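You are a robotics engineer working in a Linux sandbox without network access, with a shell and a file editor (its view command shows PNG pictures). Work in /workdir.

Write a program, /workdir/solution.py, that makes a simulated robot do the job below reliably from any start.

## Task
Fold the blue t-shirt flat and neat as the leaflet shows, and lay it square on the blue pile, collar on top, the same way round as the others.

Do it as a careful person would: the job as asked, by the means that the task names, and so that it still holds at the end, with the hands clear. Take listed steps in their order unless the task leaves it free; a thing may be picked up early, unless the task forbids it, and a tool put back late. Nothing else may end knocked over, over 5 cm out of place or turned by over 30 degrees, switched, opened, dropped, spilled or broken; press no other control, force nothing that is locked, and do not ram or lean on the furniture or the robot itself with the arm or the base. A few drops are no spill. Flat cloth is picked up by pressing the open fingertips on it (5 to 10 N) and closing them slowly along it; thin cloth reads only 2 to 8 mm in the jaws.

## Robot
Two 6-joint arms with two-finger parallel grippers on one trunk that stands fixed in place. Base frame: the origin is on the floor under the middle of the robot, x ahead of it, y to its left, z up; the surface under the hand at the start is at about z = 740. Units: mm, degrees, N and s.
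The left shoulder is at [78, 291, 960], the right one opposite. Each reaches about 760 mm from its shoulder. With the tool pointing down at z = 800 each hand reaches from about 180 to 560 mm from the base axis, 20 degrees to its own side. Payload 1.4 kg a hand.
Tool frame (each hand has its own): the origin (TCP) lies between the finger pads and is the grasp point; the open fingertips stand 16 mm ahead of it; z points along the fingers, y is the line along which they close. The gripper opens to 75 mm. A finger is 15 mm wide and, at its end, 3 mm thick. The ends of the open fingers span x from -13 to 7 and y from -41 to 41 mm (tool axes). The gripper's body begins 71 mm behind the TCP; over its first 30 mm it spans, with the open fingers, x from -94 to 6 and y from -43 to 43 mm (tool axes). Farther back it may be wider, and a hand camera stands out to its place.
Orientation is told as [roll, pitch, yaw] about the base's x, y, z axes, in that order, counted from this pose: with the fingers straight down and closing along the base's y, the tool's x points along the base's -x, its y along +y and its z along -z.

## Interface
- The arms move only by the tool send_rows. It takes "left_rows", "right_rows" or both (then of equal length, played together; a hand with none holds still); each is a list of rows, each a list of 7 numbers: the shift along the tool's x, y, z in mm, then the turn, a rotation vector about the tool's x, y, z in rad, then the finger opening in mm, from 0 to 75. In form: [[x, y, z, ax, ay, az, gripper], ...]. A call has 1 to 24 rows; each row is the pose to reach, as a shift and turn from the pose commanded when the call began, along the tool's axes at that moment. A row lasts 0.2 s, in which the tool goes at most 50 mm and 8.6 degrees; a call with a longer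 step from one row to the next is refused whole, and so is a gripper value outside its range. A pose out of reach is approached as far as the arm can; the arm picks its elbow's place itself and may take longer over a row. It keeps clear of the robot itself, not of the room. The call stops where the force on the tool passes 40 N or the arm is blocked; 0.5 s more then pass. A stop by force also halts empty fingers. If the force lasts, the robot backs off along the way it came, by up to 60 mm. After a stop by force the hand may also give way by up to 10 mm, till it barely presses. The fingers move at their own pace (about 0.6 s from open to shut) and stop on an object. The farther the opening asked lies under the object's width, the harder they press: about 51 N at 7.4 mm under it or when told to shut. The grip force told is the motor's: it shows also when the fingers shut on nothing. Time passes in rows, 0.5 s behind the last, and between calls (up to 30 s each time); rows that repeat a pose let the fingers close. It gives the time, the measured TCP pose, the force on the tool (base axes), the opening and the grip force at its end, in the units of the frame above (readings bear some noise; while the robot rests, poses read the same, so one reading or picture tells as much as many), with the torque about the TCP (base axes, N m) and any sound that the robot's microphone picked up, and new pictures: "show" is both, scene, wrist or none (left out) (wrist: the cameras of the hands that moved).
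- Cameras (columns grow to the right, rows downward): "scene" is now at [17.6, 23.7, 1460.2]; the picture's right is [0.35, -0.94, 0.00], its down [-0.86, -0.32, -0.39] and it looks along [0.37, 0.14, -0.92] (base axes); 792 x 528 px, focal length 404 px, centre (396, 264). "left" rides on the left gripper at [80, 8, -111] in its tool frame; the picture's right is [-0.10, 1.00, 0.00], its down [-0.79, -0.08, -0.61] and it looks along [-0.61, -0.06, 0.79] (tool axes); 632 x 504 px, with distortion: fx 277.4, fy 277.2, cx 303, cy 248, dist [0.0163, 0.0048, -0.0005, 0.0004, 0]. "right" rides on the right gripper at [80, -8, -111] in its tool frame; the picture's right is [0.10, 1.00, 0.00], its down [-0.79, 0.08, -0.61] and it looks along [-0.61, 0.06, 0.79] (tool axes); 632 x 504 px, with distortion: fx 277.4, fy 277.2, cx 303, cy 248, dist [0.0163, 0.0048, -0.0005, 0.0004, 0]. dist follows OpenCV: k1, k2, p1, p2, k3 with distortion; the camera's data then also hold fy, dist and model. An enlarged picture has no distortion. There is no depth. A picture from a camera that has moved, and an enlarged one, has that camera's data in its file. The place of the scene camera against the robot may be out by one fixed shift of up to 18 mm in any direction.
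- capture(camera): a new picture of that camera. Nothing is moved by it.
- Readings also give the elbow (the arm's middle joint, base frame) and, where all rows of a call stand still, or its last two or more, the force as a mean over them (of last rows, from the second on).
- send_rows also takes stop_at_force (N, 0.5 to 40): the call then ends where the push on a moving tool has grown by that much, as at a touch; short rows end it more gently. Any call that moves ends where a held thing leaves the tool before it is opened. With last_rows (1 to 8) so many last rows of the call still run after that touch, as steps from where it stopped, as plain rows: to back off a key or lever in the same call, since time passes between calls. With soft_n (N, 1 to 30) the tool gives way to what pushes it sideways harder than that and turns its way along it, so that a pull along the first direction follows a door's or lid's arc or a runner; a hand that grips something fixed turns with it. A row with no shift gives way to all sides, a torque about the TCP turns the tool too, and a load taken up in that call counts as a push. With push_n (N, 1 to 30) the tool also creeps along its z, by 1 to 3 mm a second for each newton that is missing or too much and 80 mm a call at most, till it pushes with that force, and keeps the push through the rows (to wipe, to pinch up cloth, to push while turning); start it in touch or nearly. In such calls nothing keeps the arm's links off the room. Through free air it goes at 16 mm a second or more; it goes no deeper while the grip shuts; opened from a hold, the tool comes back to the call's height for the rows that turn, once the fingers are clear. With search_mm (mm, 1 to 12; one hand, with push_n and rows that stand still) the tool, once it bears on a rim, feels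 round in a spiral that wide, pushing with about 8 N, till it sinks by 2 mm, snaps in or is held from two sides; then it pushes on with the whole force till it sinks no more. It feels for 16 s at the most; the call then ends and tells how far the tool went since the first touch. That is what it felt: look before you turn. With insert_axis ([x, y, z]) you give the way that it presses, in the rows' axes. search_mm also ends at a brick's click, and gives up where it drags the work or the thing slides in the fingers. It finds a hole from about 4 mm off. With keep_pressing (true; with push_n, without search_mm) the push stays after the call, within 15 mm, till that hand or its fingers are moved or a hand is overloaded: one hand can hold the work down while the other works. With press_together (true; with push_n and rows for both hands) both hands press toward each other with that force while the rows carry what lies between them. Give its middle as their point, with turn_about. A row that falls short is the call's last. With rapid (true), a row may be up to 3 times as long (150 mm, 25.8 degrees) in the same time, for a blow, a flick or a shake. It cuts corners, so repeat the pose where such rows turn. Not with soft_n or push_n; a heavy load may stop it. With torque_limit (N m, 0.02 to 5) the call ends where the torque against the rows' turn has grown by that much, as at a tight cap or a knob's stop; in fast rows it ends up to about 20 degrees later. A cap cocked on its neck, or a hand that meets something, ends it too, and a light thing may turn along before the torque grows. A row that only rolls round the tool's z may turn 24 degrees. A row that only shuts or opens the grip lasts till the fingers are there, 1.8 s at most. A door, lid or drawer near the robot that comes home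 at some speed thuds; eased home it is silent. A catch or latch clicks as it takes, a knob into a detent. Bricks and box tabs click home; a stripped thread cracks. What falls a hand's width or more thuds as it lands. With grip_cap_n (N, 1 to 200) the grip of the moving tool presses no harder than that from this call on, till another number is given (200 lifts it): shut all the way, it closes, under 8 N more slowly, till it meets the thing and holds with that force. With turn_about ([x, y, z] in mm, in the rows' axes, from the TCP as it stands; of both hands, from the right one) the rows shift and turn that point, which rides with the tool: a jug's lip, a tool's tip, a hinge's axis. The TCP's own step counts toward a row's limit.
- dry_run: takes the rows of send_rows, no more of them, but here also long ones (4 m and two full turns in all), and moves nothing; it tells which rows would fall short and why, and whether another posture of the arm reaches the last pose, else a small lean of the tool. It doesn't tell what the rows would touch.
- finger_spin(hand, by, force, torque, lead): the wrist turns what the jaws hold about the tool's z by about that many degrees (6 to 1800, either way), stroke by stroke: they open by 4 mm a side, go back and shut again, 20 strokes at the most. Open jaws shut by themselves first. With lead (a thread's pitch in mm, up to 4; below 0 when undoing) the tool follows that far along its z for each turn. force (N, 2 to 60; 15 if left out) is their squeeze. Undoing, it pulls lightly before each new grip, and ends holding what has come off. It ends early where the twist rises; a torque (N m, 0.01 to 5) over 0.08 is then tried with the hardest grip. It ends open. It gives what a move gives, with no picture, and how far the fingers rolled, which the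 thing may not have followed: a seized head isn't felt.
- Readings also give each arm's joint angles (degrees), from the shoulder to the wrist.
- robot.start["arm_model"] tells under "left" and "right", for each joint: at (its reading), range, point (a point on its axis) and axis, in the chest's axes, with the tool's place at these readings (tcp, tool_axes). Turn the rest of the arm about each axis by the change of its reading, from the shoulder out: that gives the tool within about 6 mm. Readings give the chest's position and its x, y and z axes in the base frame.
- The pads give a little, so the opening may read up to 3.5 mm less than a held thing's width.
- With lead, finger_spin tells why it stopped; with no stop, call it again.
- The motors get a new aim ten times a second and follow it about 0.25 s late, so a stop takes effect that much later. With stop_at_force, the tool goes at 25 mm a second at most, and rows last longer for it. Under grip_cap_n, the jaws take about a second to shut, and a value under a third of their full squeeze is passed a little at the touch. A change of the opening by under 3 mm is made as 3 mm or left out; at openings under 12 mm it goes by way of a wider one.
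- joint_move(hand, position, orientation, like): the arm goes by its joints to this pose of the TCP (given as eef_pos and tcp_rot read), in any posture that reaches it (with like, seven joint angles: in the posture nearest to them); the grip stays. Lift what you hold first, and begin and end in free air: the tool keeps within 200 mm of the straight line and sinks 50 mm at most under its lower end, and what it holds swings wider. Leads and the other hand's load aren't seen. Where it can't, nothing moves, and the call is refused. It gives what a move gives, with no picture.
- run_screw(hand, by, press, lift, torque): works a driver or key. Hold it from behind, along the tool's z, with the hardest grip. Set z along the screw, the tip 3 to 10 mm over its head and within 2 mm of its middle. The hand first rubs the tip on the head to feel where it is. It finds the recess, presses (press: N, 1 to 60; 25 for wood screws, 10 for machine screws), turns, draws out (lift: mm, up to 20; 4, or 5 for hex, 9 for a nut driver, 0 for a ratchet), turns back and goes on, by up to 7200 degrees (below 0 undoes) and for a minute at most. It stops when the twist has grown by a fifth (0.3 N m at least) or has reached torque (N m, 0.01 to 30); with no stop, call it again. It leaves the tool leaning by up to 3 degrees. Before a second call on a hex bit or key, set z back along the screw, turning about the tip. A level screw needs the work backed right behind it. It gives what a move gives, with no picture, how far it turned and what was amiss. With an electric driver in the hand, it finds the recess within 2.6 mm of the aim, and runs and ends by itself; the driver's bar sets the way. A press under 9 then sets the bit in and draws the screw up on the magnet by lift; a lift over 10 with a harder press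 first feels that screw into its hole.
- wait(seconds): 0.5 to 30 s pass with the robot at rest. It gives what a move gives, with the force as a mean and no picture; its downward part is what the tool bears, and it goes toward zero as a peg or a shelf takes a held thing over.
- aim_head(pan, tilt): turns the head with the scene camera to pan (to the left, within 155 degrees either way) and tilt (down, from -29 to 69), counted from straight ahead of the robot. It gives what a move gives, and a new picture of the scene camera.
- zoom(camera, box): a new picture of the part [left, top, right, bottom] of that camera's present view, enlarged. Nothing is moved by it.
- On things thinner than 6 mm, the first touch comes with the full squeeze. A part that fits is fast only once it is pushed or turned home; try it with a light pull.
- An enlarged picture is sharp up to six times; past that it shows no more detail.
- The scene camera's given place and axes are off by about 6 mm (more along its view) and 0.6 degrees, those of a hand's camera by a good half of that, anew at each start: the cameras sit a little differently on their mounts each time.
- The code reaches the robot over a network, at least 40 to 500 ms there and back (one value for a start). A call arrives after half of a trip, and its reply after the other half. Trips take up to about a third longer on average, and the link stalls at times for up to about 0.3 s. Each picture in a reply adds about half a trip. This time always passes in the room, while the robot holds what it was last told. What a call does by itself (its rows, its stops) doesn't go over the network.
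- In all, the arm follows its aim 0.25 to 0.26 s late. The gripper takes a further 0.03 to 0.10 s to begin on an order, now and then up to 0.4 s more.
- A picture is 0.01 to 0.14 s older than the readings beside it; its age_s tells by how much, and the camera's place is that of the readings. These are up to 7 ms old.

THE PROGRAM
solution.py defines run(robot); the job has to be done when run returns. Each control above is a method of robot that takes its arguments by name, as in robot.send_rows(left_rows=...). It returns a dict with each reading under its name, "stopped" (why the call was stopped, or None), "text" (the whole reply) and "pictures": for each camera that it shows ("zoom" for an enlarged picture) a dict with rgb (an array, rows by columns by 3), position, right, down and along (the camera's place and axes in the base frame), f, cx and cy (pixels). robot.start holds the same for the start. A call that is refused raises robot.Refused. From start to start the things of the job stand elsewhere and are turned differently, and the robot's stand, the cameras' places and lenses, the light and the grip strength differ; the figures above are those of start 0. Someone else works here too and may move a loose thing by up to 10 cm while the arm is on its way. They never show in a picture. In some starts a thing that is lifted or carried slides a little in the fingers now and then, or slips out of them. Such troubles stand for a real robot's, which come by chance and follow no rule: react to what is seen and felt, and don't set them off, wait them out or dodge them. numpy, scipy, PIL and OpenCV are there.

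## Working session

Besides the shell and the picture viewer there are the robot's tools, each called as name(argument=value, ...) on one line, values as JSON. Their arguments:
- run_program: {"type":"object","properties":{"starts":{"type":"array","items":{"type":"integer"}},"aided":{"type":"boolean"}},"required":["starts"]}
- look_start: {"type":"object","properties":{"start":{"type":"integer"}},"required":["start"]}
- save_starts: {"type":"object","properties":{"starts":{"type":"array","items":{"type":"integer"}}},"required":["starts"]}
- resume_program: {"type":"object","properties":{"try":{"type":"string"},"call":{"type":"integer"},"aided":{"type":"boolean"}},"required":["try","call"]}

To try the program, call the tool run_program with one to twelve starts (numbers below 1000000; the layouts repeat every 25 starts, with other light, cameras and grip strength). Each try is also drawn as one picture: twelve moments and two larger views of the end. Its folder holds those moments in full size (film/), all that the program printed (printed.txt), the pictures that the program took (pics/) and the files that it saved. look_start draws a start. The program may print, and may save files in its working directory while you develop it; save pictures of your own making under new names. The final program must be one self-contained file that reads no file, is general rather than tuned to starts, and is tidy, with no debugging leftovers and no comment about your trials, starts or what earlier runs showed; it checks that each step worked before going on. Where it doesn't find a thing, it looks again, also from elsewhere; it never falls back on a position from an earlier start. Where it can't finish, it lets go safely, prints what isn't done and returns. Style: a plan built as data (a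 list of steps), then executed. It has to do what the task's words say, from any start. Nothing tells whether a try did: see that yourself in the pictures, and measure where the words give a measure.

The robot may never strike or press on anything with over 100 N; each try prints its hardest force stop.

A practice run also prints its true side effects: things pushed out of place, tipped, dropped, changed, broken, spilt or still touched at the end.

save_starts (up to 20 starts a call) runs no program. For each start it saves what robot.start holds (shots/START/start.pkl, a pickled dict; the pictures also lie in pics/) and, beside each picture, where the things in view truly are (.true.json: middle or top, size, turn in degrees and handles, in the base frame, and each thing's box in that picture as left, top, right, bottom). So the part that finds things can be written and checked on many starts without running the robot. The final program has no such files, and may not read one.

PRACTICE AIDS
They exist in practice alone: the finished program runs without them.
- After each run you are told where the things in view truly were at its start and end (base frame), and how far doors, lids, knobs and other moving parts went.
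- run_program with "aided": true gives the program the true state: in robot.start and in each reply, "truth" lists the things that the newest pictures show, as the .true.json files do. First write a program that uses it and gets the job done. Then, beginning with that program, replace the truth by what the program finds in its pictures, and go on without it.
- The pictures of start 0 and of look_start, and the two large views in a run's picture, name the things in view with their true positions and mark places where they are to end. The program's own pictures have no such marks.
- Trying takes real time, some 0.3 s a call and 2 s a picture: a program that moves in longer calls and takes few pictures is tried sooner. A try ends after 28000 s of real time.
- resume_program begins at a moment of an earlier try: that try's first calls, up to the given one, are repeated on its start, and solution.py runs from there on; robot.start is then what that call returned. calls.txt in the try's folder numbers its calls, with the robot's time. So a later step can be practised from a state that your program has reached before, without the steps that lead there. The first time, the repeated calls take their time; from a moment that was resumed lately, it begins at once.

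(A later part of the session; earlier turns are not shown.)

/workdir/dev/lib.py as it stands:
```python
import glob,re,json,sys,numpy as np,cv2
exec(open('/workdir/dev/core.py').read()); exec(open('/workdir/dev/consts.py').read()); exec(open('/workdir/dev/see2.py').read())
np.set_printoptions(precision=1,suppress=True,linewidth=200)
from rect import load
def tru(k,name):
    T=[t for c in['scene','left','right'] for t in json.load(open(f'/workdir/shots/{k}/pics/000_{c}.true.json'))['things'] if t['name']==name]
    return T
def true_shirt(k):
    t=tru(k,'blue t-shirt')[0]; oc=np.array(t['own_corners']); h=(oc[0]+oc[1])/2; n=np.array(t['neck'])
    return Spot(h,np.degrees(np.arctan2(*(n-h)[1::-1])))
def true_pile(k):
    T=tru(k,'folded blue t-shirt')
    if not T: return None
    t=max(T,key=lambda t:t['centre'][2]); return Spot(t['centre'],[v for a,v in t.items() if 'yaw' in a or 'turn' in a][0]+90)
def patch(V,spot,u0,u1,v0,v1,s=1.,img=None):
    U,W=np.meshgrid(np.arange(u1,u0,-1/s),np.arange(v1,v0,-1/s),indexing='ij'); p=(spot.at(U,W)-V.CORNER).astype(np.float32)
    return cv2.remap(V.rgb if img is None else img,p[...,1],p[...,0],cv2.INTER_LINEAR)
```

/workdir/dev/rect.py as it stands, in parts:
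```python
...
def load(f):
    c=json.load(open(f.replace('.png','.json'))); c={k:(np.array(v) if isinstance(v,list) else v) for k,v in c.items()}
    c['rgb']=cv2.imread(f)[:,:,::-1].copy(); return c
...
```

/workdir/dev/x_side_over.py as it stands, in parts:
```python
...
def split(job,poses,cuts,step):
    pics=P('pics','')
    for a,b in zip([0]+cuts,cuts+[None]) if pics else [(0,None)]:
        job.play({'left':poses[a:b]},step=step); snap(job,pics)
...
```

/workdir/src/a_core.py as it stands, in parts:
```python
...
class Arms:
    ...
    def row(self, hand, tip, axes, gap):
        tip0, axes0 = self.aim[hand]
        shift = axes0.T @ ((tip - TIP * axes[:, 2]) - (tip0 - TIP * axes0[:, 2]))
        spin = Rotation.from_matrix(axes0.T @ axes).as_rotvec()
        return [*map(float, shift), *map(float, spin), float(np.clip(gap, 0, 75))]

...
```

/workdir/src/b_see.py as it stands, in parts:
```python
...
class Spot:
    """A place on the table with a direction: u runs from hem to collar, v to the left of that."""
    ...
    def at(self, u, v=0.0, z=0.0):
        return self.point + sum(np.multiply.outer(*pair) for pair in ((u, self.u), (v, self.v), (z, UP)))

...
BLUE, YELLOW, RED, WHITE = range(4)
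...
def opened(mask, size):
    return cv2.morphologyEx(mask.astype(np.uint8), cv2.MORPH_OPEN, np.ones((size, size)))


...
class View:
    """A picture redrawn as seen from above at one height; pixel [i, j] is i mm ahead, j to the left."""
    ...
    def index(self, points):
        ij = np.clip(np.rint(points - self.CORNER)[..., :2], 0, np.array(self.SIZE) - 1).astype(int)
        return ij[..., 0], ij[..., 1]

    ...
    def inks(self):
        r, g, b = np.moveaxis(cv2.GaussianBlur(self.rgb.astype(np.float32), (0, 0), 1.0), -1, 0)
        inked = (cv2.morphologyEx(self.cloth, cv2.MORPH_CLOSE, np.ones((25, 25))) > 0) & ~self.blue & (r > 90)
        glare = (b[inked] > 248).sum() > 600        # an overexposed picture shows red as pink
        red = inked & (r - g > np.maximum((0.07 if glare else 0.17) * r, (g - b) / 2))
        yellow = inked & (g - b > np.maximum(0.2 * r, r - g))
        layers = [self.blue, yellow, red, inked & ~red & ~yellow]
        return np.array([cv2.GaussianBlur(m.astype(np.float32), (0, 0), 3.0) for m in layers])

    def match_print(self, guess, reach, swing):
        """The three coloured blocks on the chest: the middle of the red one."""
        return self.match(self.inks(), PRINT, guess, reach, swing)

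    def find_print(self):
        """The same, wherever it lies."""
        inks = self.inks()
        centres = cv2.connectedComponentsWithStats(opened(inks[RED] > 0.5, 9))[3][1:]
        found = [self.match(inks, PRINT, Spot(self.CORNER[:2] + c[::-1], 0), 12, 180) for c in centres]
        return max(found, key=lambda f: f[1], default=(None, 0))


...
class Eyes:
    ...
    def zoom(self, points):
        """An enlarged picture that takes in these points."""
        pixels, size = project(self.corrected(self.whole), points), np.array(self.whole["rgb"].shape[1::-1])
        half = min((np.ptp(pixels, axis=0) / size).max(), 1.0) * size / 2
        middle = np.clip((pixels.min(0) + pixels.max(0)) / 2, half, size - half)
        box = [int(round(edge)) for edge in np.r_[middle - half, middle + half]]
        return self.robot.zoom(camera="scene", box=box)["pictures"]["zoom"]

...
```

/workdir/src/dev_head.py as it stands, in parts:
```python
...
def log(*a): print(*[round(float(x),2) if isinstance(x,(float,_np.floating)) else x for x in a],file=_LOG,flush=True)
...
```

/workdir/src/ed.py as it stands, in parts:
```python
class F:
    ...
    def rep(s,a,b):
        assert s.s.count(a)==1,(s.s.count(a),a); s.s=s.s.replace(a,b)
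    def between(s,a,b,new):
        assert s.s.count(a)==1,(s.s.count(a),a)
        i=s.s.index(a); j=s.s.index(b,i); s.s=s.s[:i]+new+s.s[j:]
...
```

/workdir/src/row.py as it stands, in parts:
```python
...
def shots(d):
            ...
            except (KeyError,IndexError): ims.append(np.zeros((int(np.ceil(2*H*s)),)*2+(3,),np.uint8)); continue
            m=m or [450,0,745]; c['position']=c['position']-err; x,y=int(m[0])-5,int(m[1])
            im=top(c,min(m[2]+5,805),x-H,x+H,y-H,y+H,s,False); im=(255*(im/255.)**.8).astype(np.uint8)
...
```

```bash
cd /workdir/runs; for s in 210 219; do echo == $s; grep -n -B9 -A7 -m1 "out of reach" 047_start$s/log.txt | cut -c1-260; done; grep -E "^pile|FAILED|AGAIN" 047_start188/log.txt; grep -E "slide" 047_start183/log.txt | cut -c1-200
```

```text
== 210
112-course right [15. 15.  0.] room -5
113-course left [0. 0. 0.] room 7
114-  t=81.2 l aim [438.6 259.4 799.3] err [-0.9 -1.3 -2.1] ori [10. 30. -4.] F [0.2, -0.7, -0.7] gap 1.9
115-  t=81.2 r aim [152.9 136.9 757. ] err [-3.8 -3.8 17.2] ori [-10. -50.   3.] F [0.6, -3.6, 15.9] gap 1.9
116-course left [0. 0. 0.] room 46
117-course right [ 30. -15. -30.] room -23
118-course left [-15.  30.   0.] room 4
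119-  t=83.3 l aim [441.5 238.9 814.9] err [0. 0. 0.] ori [11. 24. -5.] F [0.9, 0.0, 0.3] gap 1.9
120-  t=83.3 r aim [152.3 133.3 774.6] err [0. 0. 0.] ori [ -5. -46.  14.] F [1.2, 1.0, -1.5] gap 1.9
121:> right hand out of reach, approached as far as the arm can: row 6 (row 6: the arm would meet the robot's body; short by 4.0 mm and 1.0 degrees)
122-FAILED fold the first side and sleeve in row 1 steps farther than a row can; nothing moved
123-  t=84.8 l aim [441.5 238.9 814.9] err [0.2 0.  0.4] ori [11. 24. -5.] F [1.0, -0.2, -0.1] gap 29.8
124-  t=84.8 r aim [152.3 133.3 774.6] err [ 1.  -0.2  0.2] ori [ -6. -46.  15.] F [-0.7, -0.4, 1.5] gap 29.8
125-course left [0. 0. 0.] room 114
126-course right [ 0. 15.  0.] room -4
127-course left [0. 0. 0.] room 24
128-  t=85.6 l aim [441.7 238.9 831.8] err [0. 0. 0.] ori [11. 24. -5.] F [0.1, -0.4, -0.9] gap 29.8
== 219
90-course right [15. 15.  0.] room -5
91-course left [  0. -15.   0.] room 6
92-  t=89.5 l aim [513.9 189.6 797.3] err [-2.  -0.6 -3.3] ori [ 2. 49. -4.] F [0.5, -1.0, -1.4] gap 2.1
93-  t=89.5 r aim [168.7 141.4 757.2] err [ 0.3 -0.3  0.4] ori [-16. -39.  11.] F [0.1, -0.8, 1.4] gap 2.1
94-course left [ 0. 15.  0.] room 23
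95-course right [  0. -30.  15.] room -9
96-course left [ 15.   0. -30.] room 0
97-  t=92.8 l aim [511.7 133.3 845.3] err [0. 0. 0.] ori [-13.  49.   3.] F [-1.4, 0.2, -0.4] gap 1.6
98-  t=92.8 r aim [169.6 125.3 788.2] err [0. 0. 0.] ori [-10. -31.  13.] F [0.5, 1.4, -0.4] gap 2.1
99:> right hand out of reach, approached as far as the arm can: row 10 (row 10: the arm would meet the robot's body; short by 4.0 mm and 1.0 degrees)
100-FAILED fold the first side and sleeve in row 1 steps farther than a row can; nothing moved
101-course left [0. 0. 0.] room 1
102-  t=95.2 l aim [511.7 133.3 820. ] err [-0.3  0.1  1.6] ori [-13.  49.   3.] F [0.0, 0.8, 1.3] gap 1.6
103-  t=97.0 l aim [511.7 133.3 820. ] err [0.2 0.5 1.4] ori [-13.  49.   3.] F [-0.6, 0.1, 0.4] gap 29.7
104-  t=97.0 r aim [169.6 125.3 788.2] err [ 0.1 -0.1 -0.1] ori [-10. -31.  13.] F [0.3, 0.4, 0.1] gap 30.1
105-course left [0. 0. 0.] room 81
106-course right [0. 0. 0.] room 1
pile Spot((327.6,448.0),-10.6) 0.82
pile Spot((319.6,437.1),-10.4) 0.83
AGAIN turn the packet round
pile Spot((386.0,375.6),-61.2) 0.45
pile Spot((390.1,378.0),-55.3) 0.45
pile Spot((387.0,376.6),-55.5) 0.45
pile Spot((386.0,375.6),-61.2) 0.45
FAILED slide the pile within reach of both hands the pile is not in sight
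STEP 8 slide the pile within reach of both hands call 108 t 169.2
zoom call 109 slide the pile within reach of both hands
slide Spot((516.7,471.4),29.2) Spot((525.5,175.0),-18.0) side -90 skew -3.91 offset 46.49 lean -10 roll 10 room 23
zoom call 111 slide the pile within reach of both hands
zoom call 120 slide the pile within reach of both hands
AGAIN slide the pile within reach of both hands
zoom call 121 slide the pile within reach of both hands
slide Spot((578.7,287.9),9.6) Spot((415.5,175.0),20.0) side -180 skew 19.89 offset -36.03 lean -30 roll 25 room -89
FAILED slide the pile within reach of both hands the hand has no room to slide the pile
STEP 10 slide the pile back to its place call 122 t 187.2
slide Spot((578.7,287.9),9.6) Spot((516.7,471.4),27.2) side 90 skew 0.25 offset -23.28 lean 0 roll -25 room 15
zoom call 124 slide the pile back to its place
zoom call 136 slide the pile back to its place
AGAIN slide the pile back to its place
slide Spot((555.1,400.8),14.5) Spot((524.6,475.8),25.2) side 90 skew 2.28 offset -37.02 lean 0 roll -20 room 30
zoom call 138 slide the pile back to its place
zoom call 149 slide the pile back to its place
```

```bash
cd /workdir/src; cat sl.py; python3 sl.py 044,045,046,047 2>&1 | cut -c1-200 | grep -E "/(100|108|112|122|125|133|137|147|150|158|162|172|175|183|187|197|200|208|212|222)" ; python3 row.py 047 7:0,7:-1,8:0 300 0.6 3 188
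```

```text
import sys,re,glob,numpy as np
for r in sys.argv[1].split(','):
  for d in sorted(glob.glob(f'/workdir/runs/{r}_*')):
    try: L=open(d+'/log.txt').read().split('\n')
    except: continue
    for i,l in enumerate(L):
        if l.startswith('slide'):
            a=np.array(re.findall(r'Spot\(\((\S+),(\S+)\),(\S+)\)',l),float)
            nx=[x for x in L[i+1:] if x.startswith(('pile Spot','slide','RETRY'))][:2]
            if len(nx)<2 or not nx[1].startswith('pile'): continue
            b=np.array(re.findall(r'Spot\(\((\S+),(\S+)\),(\S+)\)',nx[1])[0],float)
            print(d[-12:],a[0].round().astype(int),'->',a[1].round().astype(int),'by',round(a[1][2]-a[0][2]),'err',(b-a[1]).round().astype(int),*[x if not re.match(r'-?\d+\.\d+',x) else round(float(x)) for x in l.split()[3:]])
```

```bash
cd /workdir/src; python3 sl.py 044,045,046,047 2>&1 | awk '/side -90/' | sed 's/_start/ /; s/side -90//' | cut -c1-150
```

```text
046 175 [526 445   2] -> [489 175 -12] by -14 err [ 8 -2 -2]  skew -3 offset 17 lean -30 roll 0 room 7
046 177 [350 448 -20] -> [342 175  10] by 30 err [-23  -2  -5]  skew 3 offset -33 lean 0 roll 0 room 42
046 178 [370 428 -24] -> [344 175   8] by 32 err [24 26 18]  skew 2 offset -35 lean 0 roll 0 room 46
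046 182 [349 446   0] -> [366 175   4] by 4 err [-3  4  1]  skew 1 offset -5 lean 0 roll 0 room 46
046 183 [518 470  28] -> [521 175 -20] by -48 err [ 5 -5 -2]  skew -3 offset 46 lean -30 roll 5 room 21
046 185 [385 347 -13] -> [367 175   0] by 13 err [-2  5 -1]  skew 0 offset -19 lean 0 roll 0 room 46
046 187 [463 491  30] -> [495 175 -14] by -44 err [-6  8 -4]  skew -2 offset 38 lean -10 roll 0 room 27
046 188 [366 429 -10] -> [353 175   2] by 12 err [-4  4  0]  skew 1 offset -15 lean 0 roll 0 room 46
046 189 [416 480   0] -> [414 175  -2] by -2 err [-3 11 -4]  skew 1 offset 0 lean 0 roll 0 room 24
046 192 [393 412  -5] -> [384 175   0] by 5 err [1 7 0]  skew 0 offset -6 lean 0 roll 0 room 46
046 195 [359 314  13] -> [378 175   0] by -13 err [4 4 0]  skew 1 offset 22 lean 0 roll 0 room 46
046 198 [343 472   9] -> [377 175   2] by -7 err [0 8 0]  skew 1 offset 5 lean 0 roll 0 room 46
047 177 [350 447 -21] -> [337 175  10] by 31 err [-29  94 -15]  skew 3 offset -34 lean 0 roll 0 room 46
047 177 [308 268  -6] -> [307 175   2] by 8 err [-10  -1  -3]  skew 2 offset -24 lean 0 roll 0 room 40
047 178 [370 428 -24] -> [344 175   8] by 32 err [  4 108  -6]  skew 2 offset -35 lean 0 roll 0 room 46
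047 178 [348 283   2] -> [354 175   2] by 0 err [7 2 6]  skew 1 offset -3 lean 0 roll 0 room 46
047 183 [517 471  29] -> [526 175 -18] by -47 err [ 53 113  28]  skew -4 offset 46 lean -10 roll 10 room 23
047 189 [417 480  -1] -> [414 175   0] by 1 err [-6 13 -4]  skew 0 offset -1 lean 0 roll 0 room 22
047 201 [325 367  22] -> [371 175   2] by -20 err [-10  83  11]  skew 2 offset 22 lean 0 roll 0 room 46
047 201 [361 258  13] -> [376 175   6] by -7 err [0 8 2]  skew 1 offset 18 lean 0 roll 0 room 46
047 207 [349 447   1] -> [364 175   2] by 1 err [-4  4  2]  skew 2 offset -4 lean 0 roll 0 room 46
047 212 [462 487  30] -> [494 175 -14] by -44 err [ 17 122  14]  skew -2 offset 39 lean 0 roll 0 room 14
047 212 [511 298   1] -> [504 175  -6] by -7 err [-2  4 -2]  skew -1 offset 15 lean 0 roll 0 room 38
047 217 [393 415  -5] -> [383 175   0] by 5 err [1 7 0]  skew 0 offset -6 lean 0 roll 0 room 46
047 222 [456 445  23] -> [480 175 -10] by -33 err [ -1 102  11]  skew -1 offset 33 lean 0 roll 0 room 46
047 222 [479 277   1] -> [475 175  -4] by -5 err [-2  5 -1]  skew 0 offset 12 lean 0 roll 0 room 46
```

View /workdir/pics/m.png

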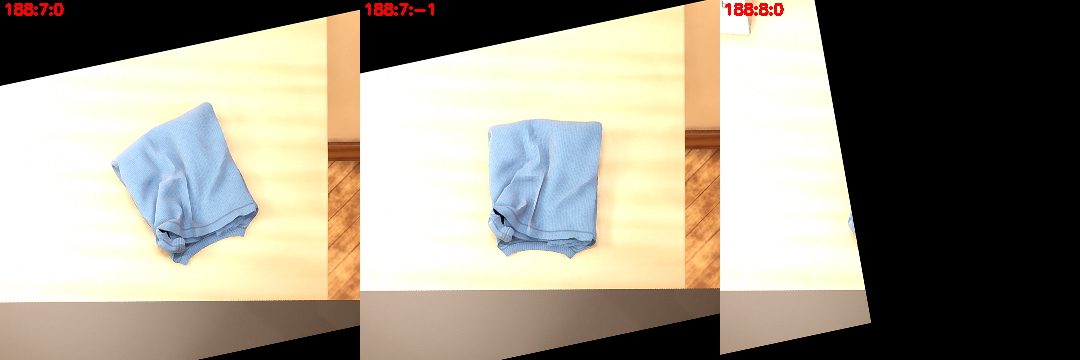

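```bash
cd /workdir/src; cat lib.py; cat > t188.py <<'E'
from lib import *
import row,sheet
d='/workdir/runs/047_start188'
Z,err=row.shots(d); ims=[]
for f in (Z[1][-1][0],Z[8][0][0]),(Z[0][0][0],):
  for f in f:
    c=sheet.load(f); c['position']=c['position']-err
    v=View(c,42); k=v.inks(); print(f,v.match_print(Spot((320,437),-10),120,45) if 'zoom' in f else 0, v.find_print())
    sl=(slice(130,380),slice(870,1120)); a=v.rgb[sl]; col=np.array([[0,0,255],[255,255,0],[255,0,0],[255,255,255]])
    r,g,b=a[80:100].reshape(-1,3).T
    ims.append(np.vstack([a,np.einsum('kij,kc->ijc',k[(slice(None),)+sl],col).clip(0,255).astype(np.uint8)])[::-1,::-1])
    print([v.rgb[v.index(Spot((319.6,437.1),-10.4).at(0,x))].tolist() for x in(41,0,-41,65)])
cv2.imwrite('/workdir/pics/m.png',np.hstack(ims)[:,:,::-1])
E
python3 t188.py
```

```text
import os,sys,numpy as np,cv2
_d=os.getcwd(); os.chdir('/tmp')
exec(open('/workdir/src/dev_head.py').read()+''.join(open('/workdir/src/'+f).read() for f in('a_core.py','b_see.py','c_job.py')),globals())
os.chdir(_d)
/workdir/runs/047_start188/pics/007_zoom.png (Spot((185.0,302.0),-62.5), 0.0) (None, 0)
[[0, 0, 0], [0, 0, 0], [0, 0, 0], [0, 0, 0]]
/workdir/runs/047_start188/pics/204_zoom.png (Spot((359.2,418.4),-54.2), 0.44714016) (None, 0)
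[[255, 255, 248], [255, 255, 253], [254, 254, 254], [188, 229, 252]]
/workdir/runs/047_start188/pics/003_zoom.png (Spot((319.6,437.0),-10.4), 0.8277473) (Spot((319.6,436.7),-10.7), 0.82746404)
[[255, 255, 136], [254, 214, 177], [255, 255, 255], [146, 188, 230]]
```

View /workdir/pics/m.png

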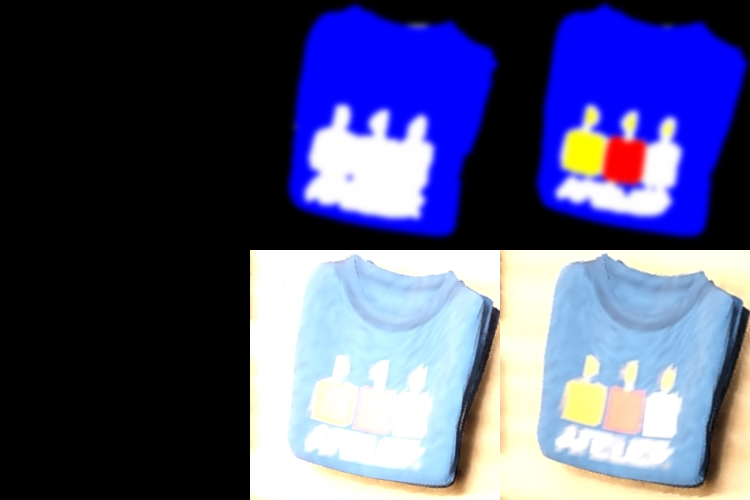

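```bash
cd /workdir/runs/047_start188/pics; python3 - <<'E'
import glob,cv2,numpy as np,json
fs=sorted(glob.glob('*zoom.png')+glob.glob('*scene.png')); ims=[]
for f in fs:
    im=cv2.imread(f); j=json.load(open(f[:-4]+'.json')); 
    t=cv2.resize(im,(240,160)); cv2.putText(t,f[:9]+' f%d'%j.get('f',j.get('focal',0)),(3,14),0,.45,(0,0,255),1); ims.append(t)
print(len(ims),j)
while len(ims)%7: ims.append(ims[0]*0)
cv2.imwrite('/workdir/pics/m.png',np.vstack([np.hstack(ims[i:i+7]) for i in range(0,len(ims),7)]))
E
```

```text
21 {'position': [27.9, 34.5, 1471.8], 'right': [0.423, -0.9061, 0.0], 'down': [-0.768, -0.3586, -0.5306], 'along': [0.4808, 0.2245, -0.8476], 'f': 301.0, 'cx': 396.0, 'cy': 264.0, 'age_s': 0.03}
```

View /workdir/pics/m.png

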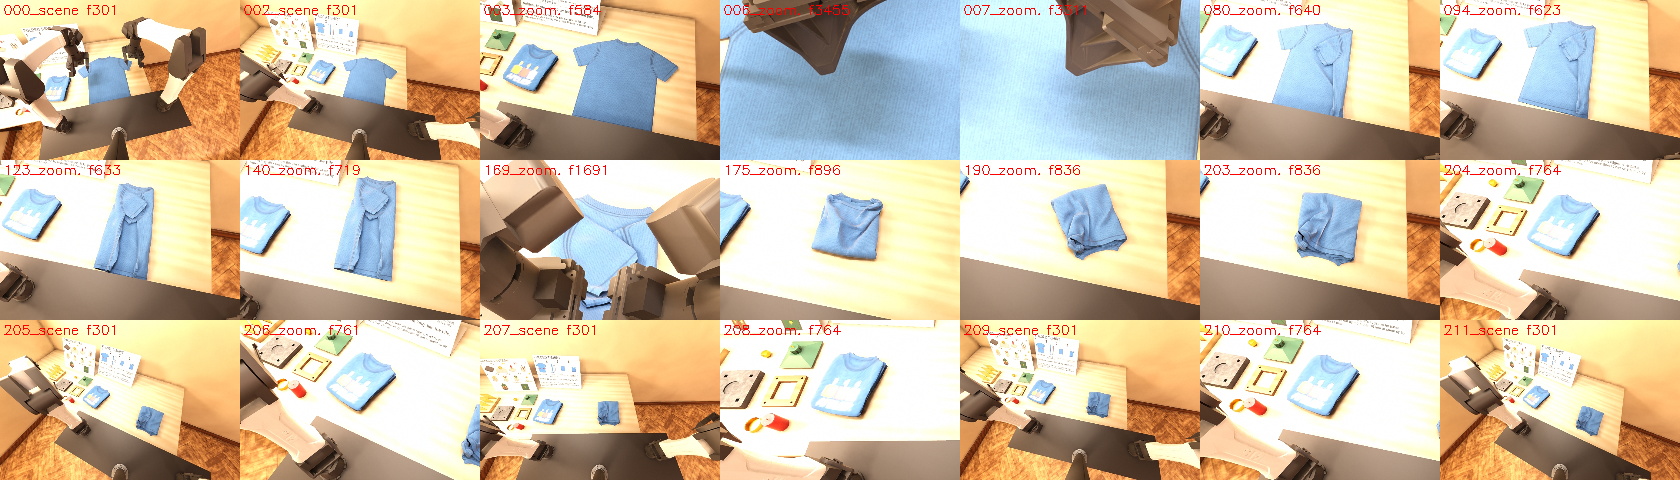

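```bash
cd /workdir/src; echo > x_dev.py; python3 - <<'E'
from ed import F
with F('b_see.py') as f:
    f.between('        glare = (b[inked]','    def match_print','''        burnt = inked & (b > 245)       # an overexposed picture shows red as pink, or every ink as white
        red = inked & (r - g > np.maximum((0.07 if burnt.sum() > 600 else 0.17) * r, (g - b) / 2))
        yellow = inked & (g - b > np.maximum(0.2 * r, r - g))
        layers = [self.blue, np.maximum(yellow, burnt / 2), np.maximum(red, burnt / 2), inked & ~red & ~yellow]
        return np.array([cv2.GaussianBlur(m.astype(np.float32), (0, 0), 3.0) for m in layers])

''')
    f.rep('opened(inks[RED] > 0.5, 9))[3][1:]','opened(inks[YELLOW:].sum(0) > 0.5, 17))[3][1:]')
    f.rep('c[::-1], 0), 12, 180)','c[::-1], 0), 18, 180)')
E
cat ed.py; grep -n -A12 "def inks" b_see.py; cat > t188.py <<'E'
from lib import *
import row,sheet,glob,re,time
for d in sorted(glob.glob('/workdir/runs/04[67]_*')):
    Z,err=row.shots(d); L=open(d+'/log.txt').read()
    if 8 not in Z: continue
    out=[]
    for f in Z[0][0][0],Z[8][0][0]:
        c=sheet.load(f); c['position']=c['position']-err; v=View(c,42); t=time.time(); m,s=v.find_print(); out+=[m,round(s,2),round(time.time()-t,1)]
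    m2,s2=v.match_print(out[0],120,45)
    print(d[-3:],re.findall(r'pile (Spot\S+ \S+)',L)[1],*out,m2,round(s2,2))
E
python3 t188.py
```

```text
class F:
    def __init__(s,n): s.n='/workdir/src/'+n; s.s=open(s.n).read()
    def rep(s,a,b):
        assert s.s.count(a)==1,(s.s.count(a),a); s.s=s.s.replace(a,b)
    def between(s,a,b,new):
        assert s.s.count(a)==1,(s.s.count(a),a)
        i=s.s.index(a); j=s.s.index(b,i); s.s=s.s[:i]+new+s.s[j:]
    def __enter__(s): return s
    def __exit__(s,t,*a):
        if t is None: open(s.n,'w').write(s.s)
183:    def inks(self):
184-        r, g, b = np.moveaxis(cv2.GaussianBlur(self.rgb.astype(np.float32), (0, 0), 1.0), -1, 0)
185-        inked = (cv2.morphologyEx(self.cloth, cv2.MORPH_CLOSE, np.ones((25, 25))) > 0) & ~self.blue & (r > 90)
186-        burnt = inked & (b > 245)       # an overexposed picture shows red as pink, or every ink as white
187-        red = inked & (r - g > np.maximum((0.07 if burnt.sum() > 600 else 0.17) * r, (g - b) / 2))
188-        yellow = inked & (g - b > np.maximum(0.2 * r, r - g))
189-        layers = [self.blue, np.maximum(yellow, burnt / 2), np.maximum(red, burnt / 2), inked & ~red & ~yellow]
190-        return np.array([cv2.GaussianBlur(m.astype(np.float32), (0, 0), 3.0) for m in layers])
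191-
192-    def match_print(self, guess, reach, swing):
193-        """The three coloured blocks on the chest: the middle of the red one."""
194-        return self.match(self.inks(), PRINT, guess, reach, swing)
195-
175 Spot((478.2,444.2),1.6) 0.85 Spot((478.3,444.4),0.7) 0.85 0.1 Spot((478.2,444.0),1.8) 0.86 0.1 Spot((478.3,444.0),1.8) 0.86
177 Spot((305.5,465.1),-20.9) 0.85 Spot((305.2,465.4),-21.0) 0.85 0.1 Spot((305.8,464.7),-20.2) 0.83 0.1 Spot((305.2,465.0),-21.8) 0.83
178 Spot((326.3,448.5),-24.3) 0.86 Spot((326.1,447.5),-24.1) 0.86 0.1 Spot((326.0,447.4),-23.9) 0.84 0.1 Spot((326.1,447.5),-24.1) 0.84
182 Spot((301.1,446.6),1.2) 0.83 Spot((301.3,446.7),0.8) 0.83 0.1 Spot((301.3,445.7),0.4) 0.81 0.1 Spot((301.3,445.8),0.8) 0.81
183 Spot((475.1,448.5),27.8) 0.83 Spot((475.5,447.7),28.4) 0.83 0.1 Spot((474.9,447.3),27.5) 0.82 0.1 Spot((475.1,446.9),29.1) 0.83
185 Spot((338.4,357.9),-12.9) 0.87 Spot((337.9,358.2),-13.6) 0.87 0.1 Spot((337.5,357.9),-12.7) 0.85 0.1 Spot((338.3,357.8),-12.8) 0.85
187 Spot((421.3,467.5),29.8) 0.84 Spot((421.2,467.8),29.2) 0.84 0.1 Spot((421.4,467.6),30.0) 0.84 0.1 Spot((421.2,467.8),29.2) 0.85
188 Spot((318.8,438.0),-10.5) 0.7 Spot((320.6,439.8),-9.5) 0.82 0.1 Spot((318.8,437.7),-10.6) 0.85 0.1 Spot((319.6,437.8),-9.5) 0.85
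189 Spot((368.3,480.5),-0.4) 0.84 Spot((369.2,480.5),-0.4) 0.84 0.1 Spot((368.2,479.7),-0.4) 0.84 0.1 Spot((368.3,479.6),-0.4) 0.84
192 Spot((345.0,416.0),-5.2) 0.85 Spot((345.1,415.9),-5.1) 0.85 0.1 Spot((344.8,415.9),-5.6) 0.84 0.1 Spot((345.1,415.9),-5.1) 0.84
195 Spot((312.5,304.2),12.8) 0.87 Spot((312.6,303.9),12.9) 0.87 0.1 Spot((312.7,304.0),12.3) 0.87 0.1 Spot((312.6,303.9),12.9) 0.87
198 Spot((294.9,464.5),9.0) 0.84 Spot((295.3,464.5),9.6) 0.84 0.1 Spot((295.2,463.8),10.6) 0.78 0.1 Spot((295.3,463.8),10.4) 0.78
177 Spot((305.4,465.0),-20.8) 0.85 Spot((305.4,465.2),-21.2) 0.86 0.1 Spot((305.2,464.4),-20.9) 0.83 0.1 Spot((305.4,464.3),-21.0) 0.83
178 Spot((326.4,447.9),-23.3) 0.86 Spot((326.4,448.2),-25.5) 0.86 0.1 Spot((326.1,447.5),-24.1) 0.84 0.1 Spot((326.4,447.8),-25.3) 0.84
183 Spot((474.8,448.3),28.6) 0.83 Spot((475.0,448.8),27.8) 0.83 0.1 Spot((474.4,447.7),28.3) 0.83 0.1 Spot((474.2,448.3),28.2) 0.83
188 Spot((319.6,437.1),-10.4) 0.83 Spot((319.6,436.9),-10.2) 0.83 0.1 Spot((323.6,437.5),-11.9) 0.61 0.1 Spot((323.9,437.5),-11.5) 0.61
189 Spot((368.6,481.0),-1.2) 0.84 Spot((369.1,480.0),0.5) 0.84 0.1 Spot((368.5,480.7),-2.0) 0.83 0.1 Spot((368.1,479.6),0.5) 0.83
201 Spot((281.5,349.0),21.8) 0.86 Spot((280.7,349.0),21.4) 0.86 0.1 Spot((280.9,348.7),20.3) 0.85 0.1 Spot((280.7,349.0),21.4) 0.85
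207 Spot((301.3,446.7),0.8) 0.85 Spot((301.5,446.0),1.7) 0.85 0.1 Spot((301.5,445.8),2.1) 0.84 0.1 Spot((301.5,446.0),1.7) 0.84
212 Spot((419.8,462.6),29.6) 0.83 Spot((420.3,462.5),30.0) 0.83 0.1 Spot((420.1,461.9),29.2) 0.82 0.1 Spot((420.3,462.5),29.8) 0.82
217 Spot((345.1,419.9),-5.8) 0.87 Spot((345.2,418.8),-5.7) 0.88 0.1 Spot((345.3,419.2),-5.9) 0.87 0.1 Spot((345.2,418.8),-5.7) 0.87
222 Spot((412.4,427.0),22.9) 0.85 Spot((413.0,425.5),23.8) 0.85 0.1 Spot((412.1,425.4),24.0) 0.85 0.1 Spot((412.0,425.5),23.8) 0.86
```

```bash
cd /workdir/runs; for d in 046_* 047_*; do python3 - $d <<'E'
import sys,re,numpy as np
L=open(sys.argv[1]+'/log.txt').read()
if 'on pile' not in L: sys.exit()
L=L[L.index('STEP 9'):L.index('on pile')]
T=[(eval(m[1]),eval(m[2]),float(m[3]),eval(m[4])) for m in re.finditer(r'TRUTH c (\[.*?\]) own (\[\[.*?\]\]) top (\S+) neck (\[.*?\])',L)]
hang=[t for t in T if t[0][2]>860]
if not hang: sys.exit()
h=hang[-1]; e=T[-1]; pl=re.findall(r'TRUTH pile (\[.*?\]) (\S+)',L); P_=Spot=None
S=re.findall(r'^pile Spot\(\((\S+),(\S+)\),(\S+)\)',L,re.M)[-1]; p=np.array(eval(pl[-1][0]))[:2]; a=np.radians(float(pl[-1][1])); R=np.array([[np.cos(a),np.sin(a)],[-np.sin(a),np.cos(a)]])
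loc=lambda q:(R@(np.array(q[:2])-p)).round().astype(int)
i=L.rindex('\npile Spot'); ls=re.findall(r' (\w) aim \[(.*?)\] err \[(.*?)\].*gap (\S+)',L[:i])[-2:]; le=re.findall(r' (\w) aim \[(.*?)\] err \[(.*?)\].*gap (\S+)',L[i:])[:2]
mid=np.mean([np.array(x[1].split(),float) for x in ls],0); hs=re.findall(r'sighted (\w)\w+ .* h (\S+)',L)[-2:]
print(sys.argv[1][-12:].replace('_start',' '),'seen',loc(list(map(float,S))),'hands',loc(mid),int(mid[2]),'hang c',loc(h[0]),'neck',loc(h[3]),int(h[3][2]),'top',int(h[2]),'| ez',[round(float(x[2].split()[2])) for x in ls+le],'gnd',[round(float(x[1])) for x in hs],'| end c',loc(e[0]),'neck',loc(e[3]),int(e[2]),re.findall(r'length (\S+)',open(sys.argv[1]+'/log.txt').read())[-1][:3])
E
done
```

```text
046 175 seen [-3 -2] hands [122  -4] 982 hang c [119  -9] neck [136 -12] 783 top 997 | ez [0, -1, 0, 5] gnd [4, 2] | end c [-14 -12] neck [100 -20] 815 218
046 177 seen [-7  2] hands [120  -1] 978 hang c [117  -5] neck [136  13] 794 top 1002 | ez [0, 3, 2, 7] gnd [4, 3] | end c [-22  -8] neck [90  8] 814 214
046 178 seen [-9 -5] hands [118  -6] 979 hang c [109   5] neck [122 -27] 798 top 1015 | ez [-1, -1, 2, 2] gnd [2, -1] | end c [-17   8] neck [96 -2] 821 215
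046 182 seen [-4  0] hands [124  -1] 976 hang c [121  -2] neck [141  -6] 785 top 998 | ez [-1, -1, 1, 2] gnd [3, 1] | end c [-17  -7] neck [ 96 -20] 816 212
046 183 seen [-5 -2] hands [121  -4] 980 hang c [122 -13] neck [137 -13] 798 top 1002 | ez [0, 1, 1, 3] gnd [3, -2] | end c [-23 -15] neck [ 90 -26] 817 216
046 185 seen [-2  2] hands [123  -1] 981 hang c [121  -2] neck [135  -9] 784 top 1003 | ez [-1, 4, 3, 7] gnd [5, 3] | end c [-9 -8] neck [104 -22] 816 217
046 187 seen [-4  1] hands [125  -1] 972 hang c [130   1] neck [154   5] 779 top 989 | ez [-1, 1, 2, 5] gnd [3, 2] | end c [-5 -2] neck [107   3] 815 208
046 188 seen [-5 -4] hands [119  -4] 984 hang c [114  -5] neck [130   5] 790 top 1006 | ez [-4, -2, -1, 1] gnd [4, -1] | end c [-19  -5] neck [96 11] 813 220
046 189 seen [-6  7] hands [121   5] 978 hang c [122  18] neck [158  24] 773 top 1002 | ez [1, 0, 4, 4] gnd [4, 1] | end c [-5 10] neck [117   3] 819 214
046 192 seen [-5  2] hands [123   2] 976 hang c [123   3] neck [138  16] 783 top 995 | ez [0, 1, 2, 6] gnd [3, 0] | end c [-14  -1] neck [97 10] 812 212
046 195 seen [-7 -2] hands [120  -4] 979 hang c [119  -3] neck [136 -10] 787 top 1001 | ez [0, -1, 2, 4] gnd [4, 1] | end c [-20  -2] neck [93 -7] 815 215
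046 198 seen [-4  2] hands [122   2] 980 hang c [118   4] neck [131  -1] 790 top 1006 | ez [0, 1, 2, 4] gnd [5, 0] | end c [-14  -4] neck [ 99 -17] 815 216
047 177 seen [-7  1] hands [120   4] 978 hang c [115   0] neck [126 -10] 797 top 1011 | ez [1, 3, 0, 4] gnd [4, 1] | end c [-26  -6] neck [ 75 -14] 820 214
047 178 seen [-6 -8] hands [119  -7] 982 hang c [104 -13] neck [116 -34] 796 top 1017 | ez [-6, -4, -4, -4] gnd [1, 3] | end c [-34  -6] neck [ 86 -18] 821 218
047 189 seen [-6  8] hands [122   8] 977 hang c [122  17] neck [133  22] 774 top 999 | ez [-2, 3, 2, 8] gnd [6, 1] | end c [-7 10] neck [110   2] 818 213
047 201 seen [-5  2] hands [130   5] 963 hang c [118  11] neck [127  20] 794 top 997 | ez [0, 4, 3, 5] gnd [0, 5] | end c [-21   2] neck [88 13] 821 199
047 207 seen [-4  0] hands [123   4] 978 hang c [122   7] neck [136  17] 784 top 999 | ez [-2, 0, 0, 4] gnd [4, 1] | end c [-11   0] neck [100  12] 817 214
047 212 seen [-5  1] hands [119  -1] 984 hang c [121  -1] neck [133  -6] 784 top 1000 | ez [0, 1, 2, 7] gnd [5, 3] | end c [-11  -3] neck [105  -9] 817 220
047 217 seen [-5  2] hands [123   3] 977 hang c [120   3] neck [128  22] 795 top 993 | ez [5, 1, 13, 4] gnd [11, 0] | end c [-28   5] neck [79 29] 839 213
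047 222 seen [-9 -3] hands [119   0] 977 hang c [118   0] neck [133   9] 792 top 998 | ez [-1, 0, 2, 1] gnd [3, 1] | end c [-16  -2] neck [93 12] 814 213
```

```bash
cd /workdir/src; cat > t188.py <<'E'
from lib import *
import row,sheet,glob,re,time
ims=[]
for d in sorted(glob.glob('/workdir/runs/047_*'))+['/workdir/runs/046_start183','/workdir/runs/046_start178']:
    Z,err=row.shots(d)
    if 9 not in Z: continue
    f=[f for f,m in Z[9] if m and m[2]>860]
    if not f: continue
    im=cv2.imread(f[-1])[20:440,170:650]; im=cv2.resize(im,None,fx=.8,fy=.8); cv2.putText(im,d[-12:],(3,14),0,.5,(0,0,255),2); ims.append(im)
cv2.imwrite('/workdir/pics/m.png',np.vstack([np.hstack(ims[i:i+5]) for i in (0,5)]))
E
python3 t188.py
```

```text
(no output)
```

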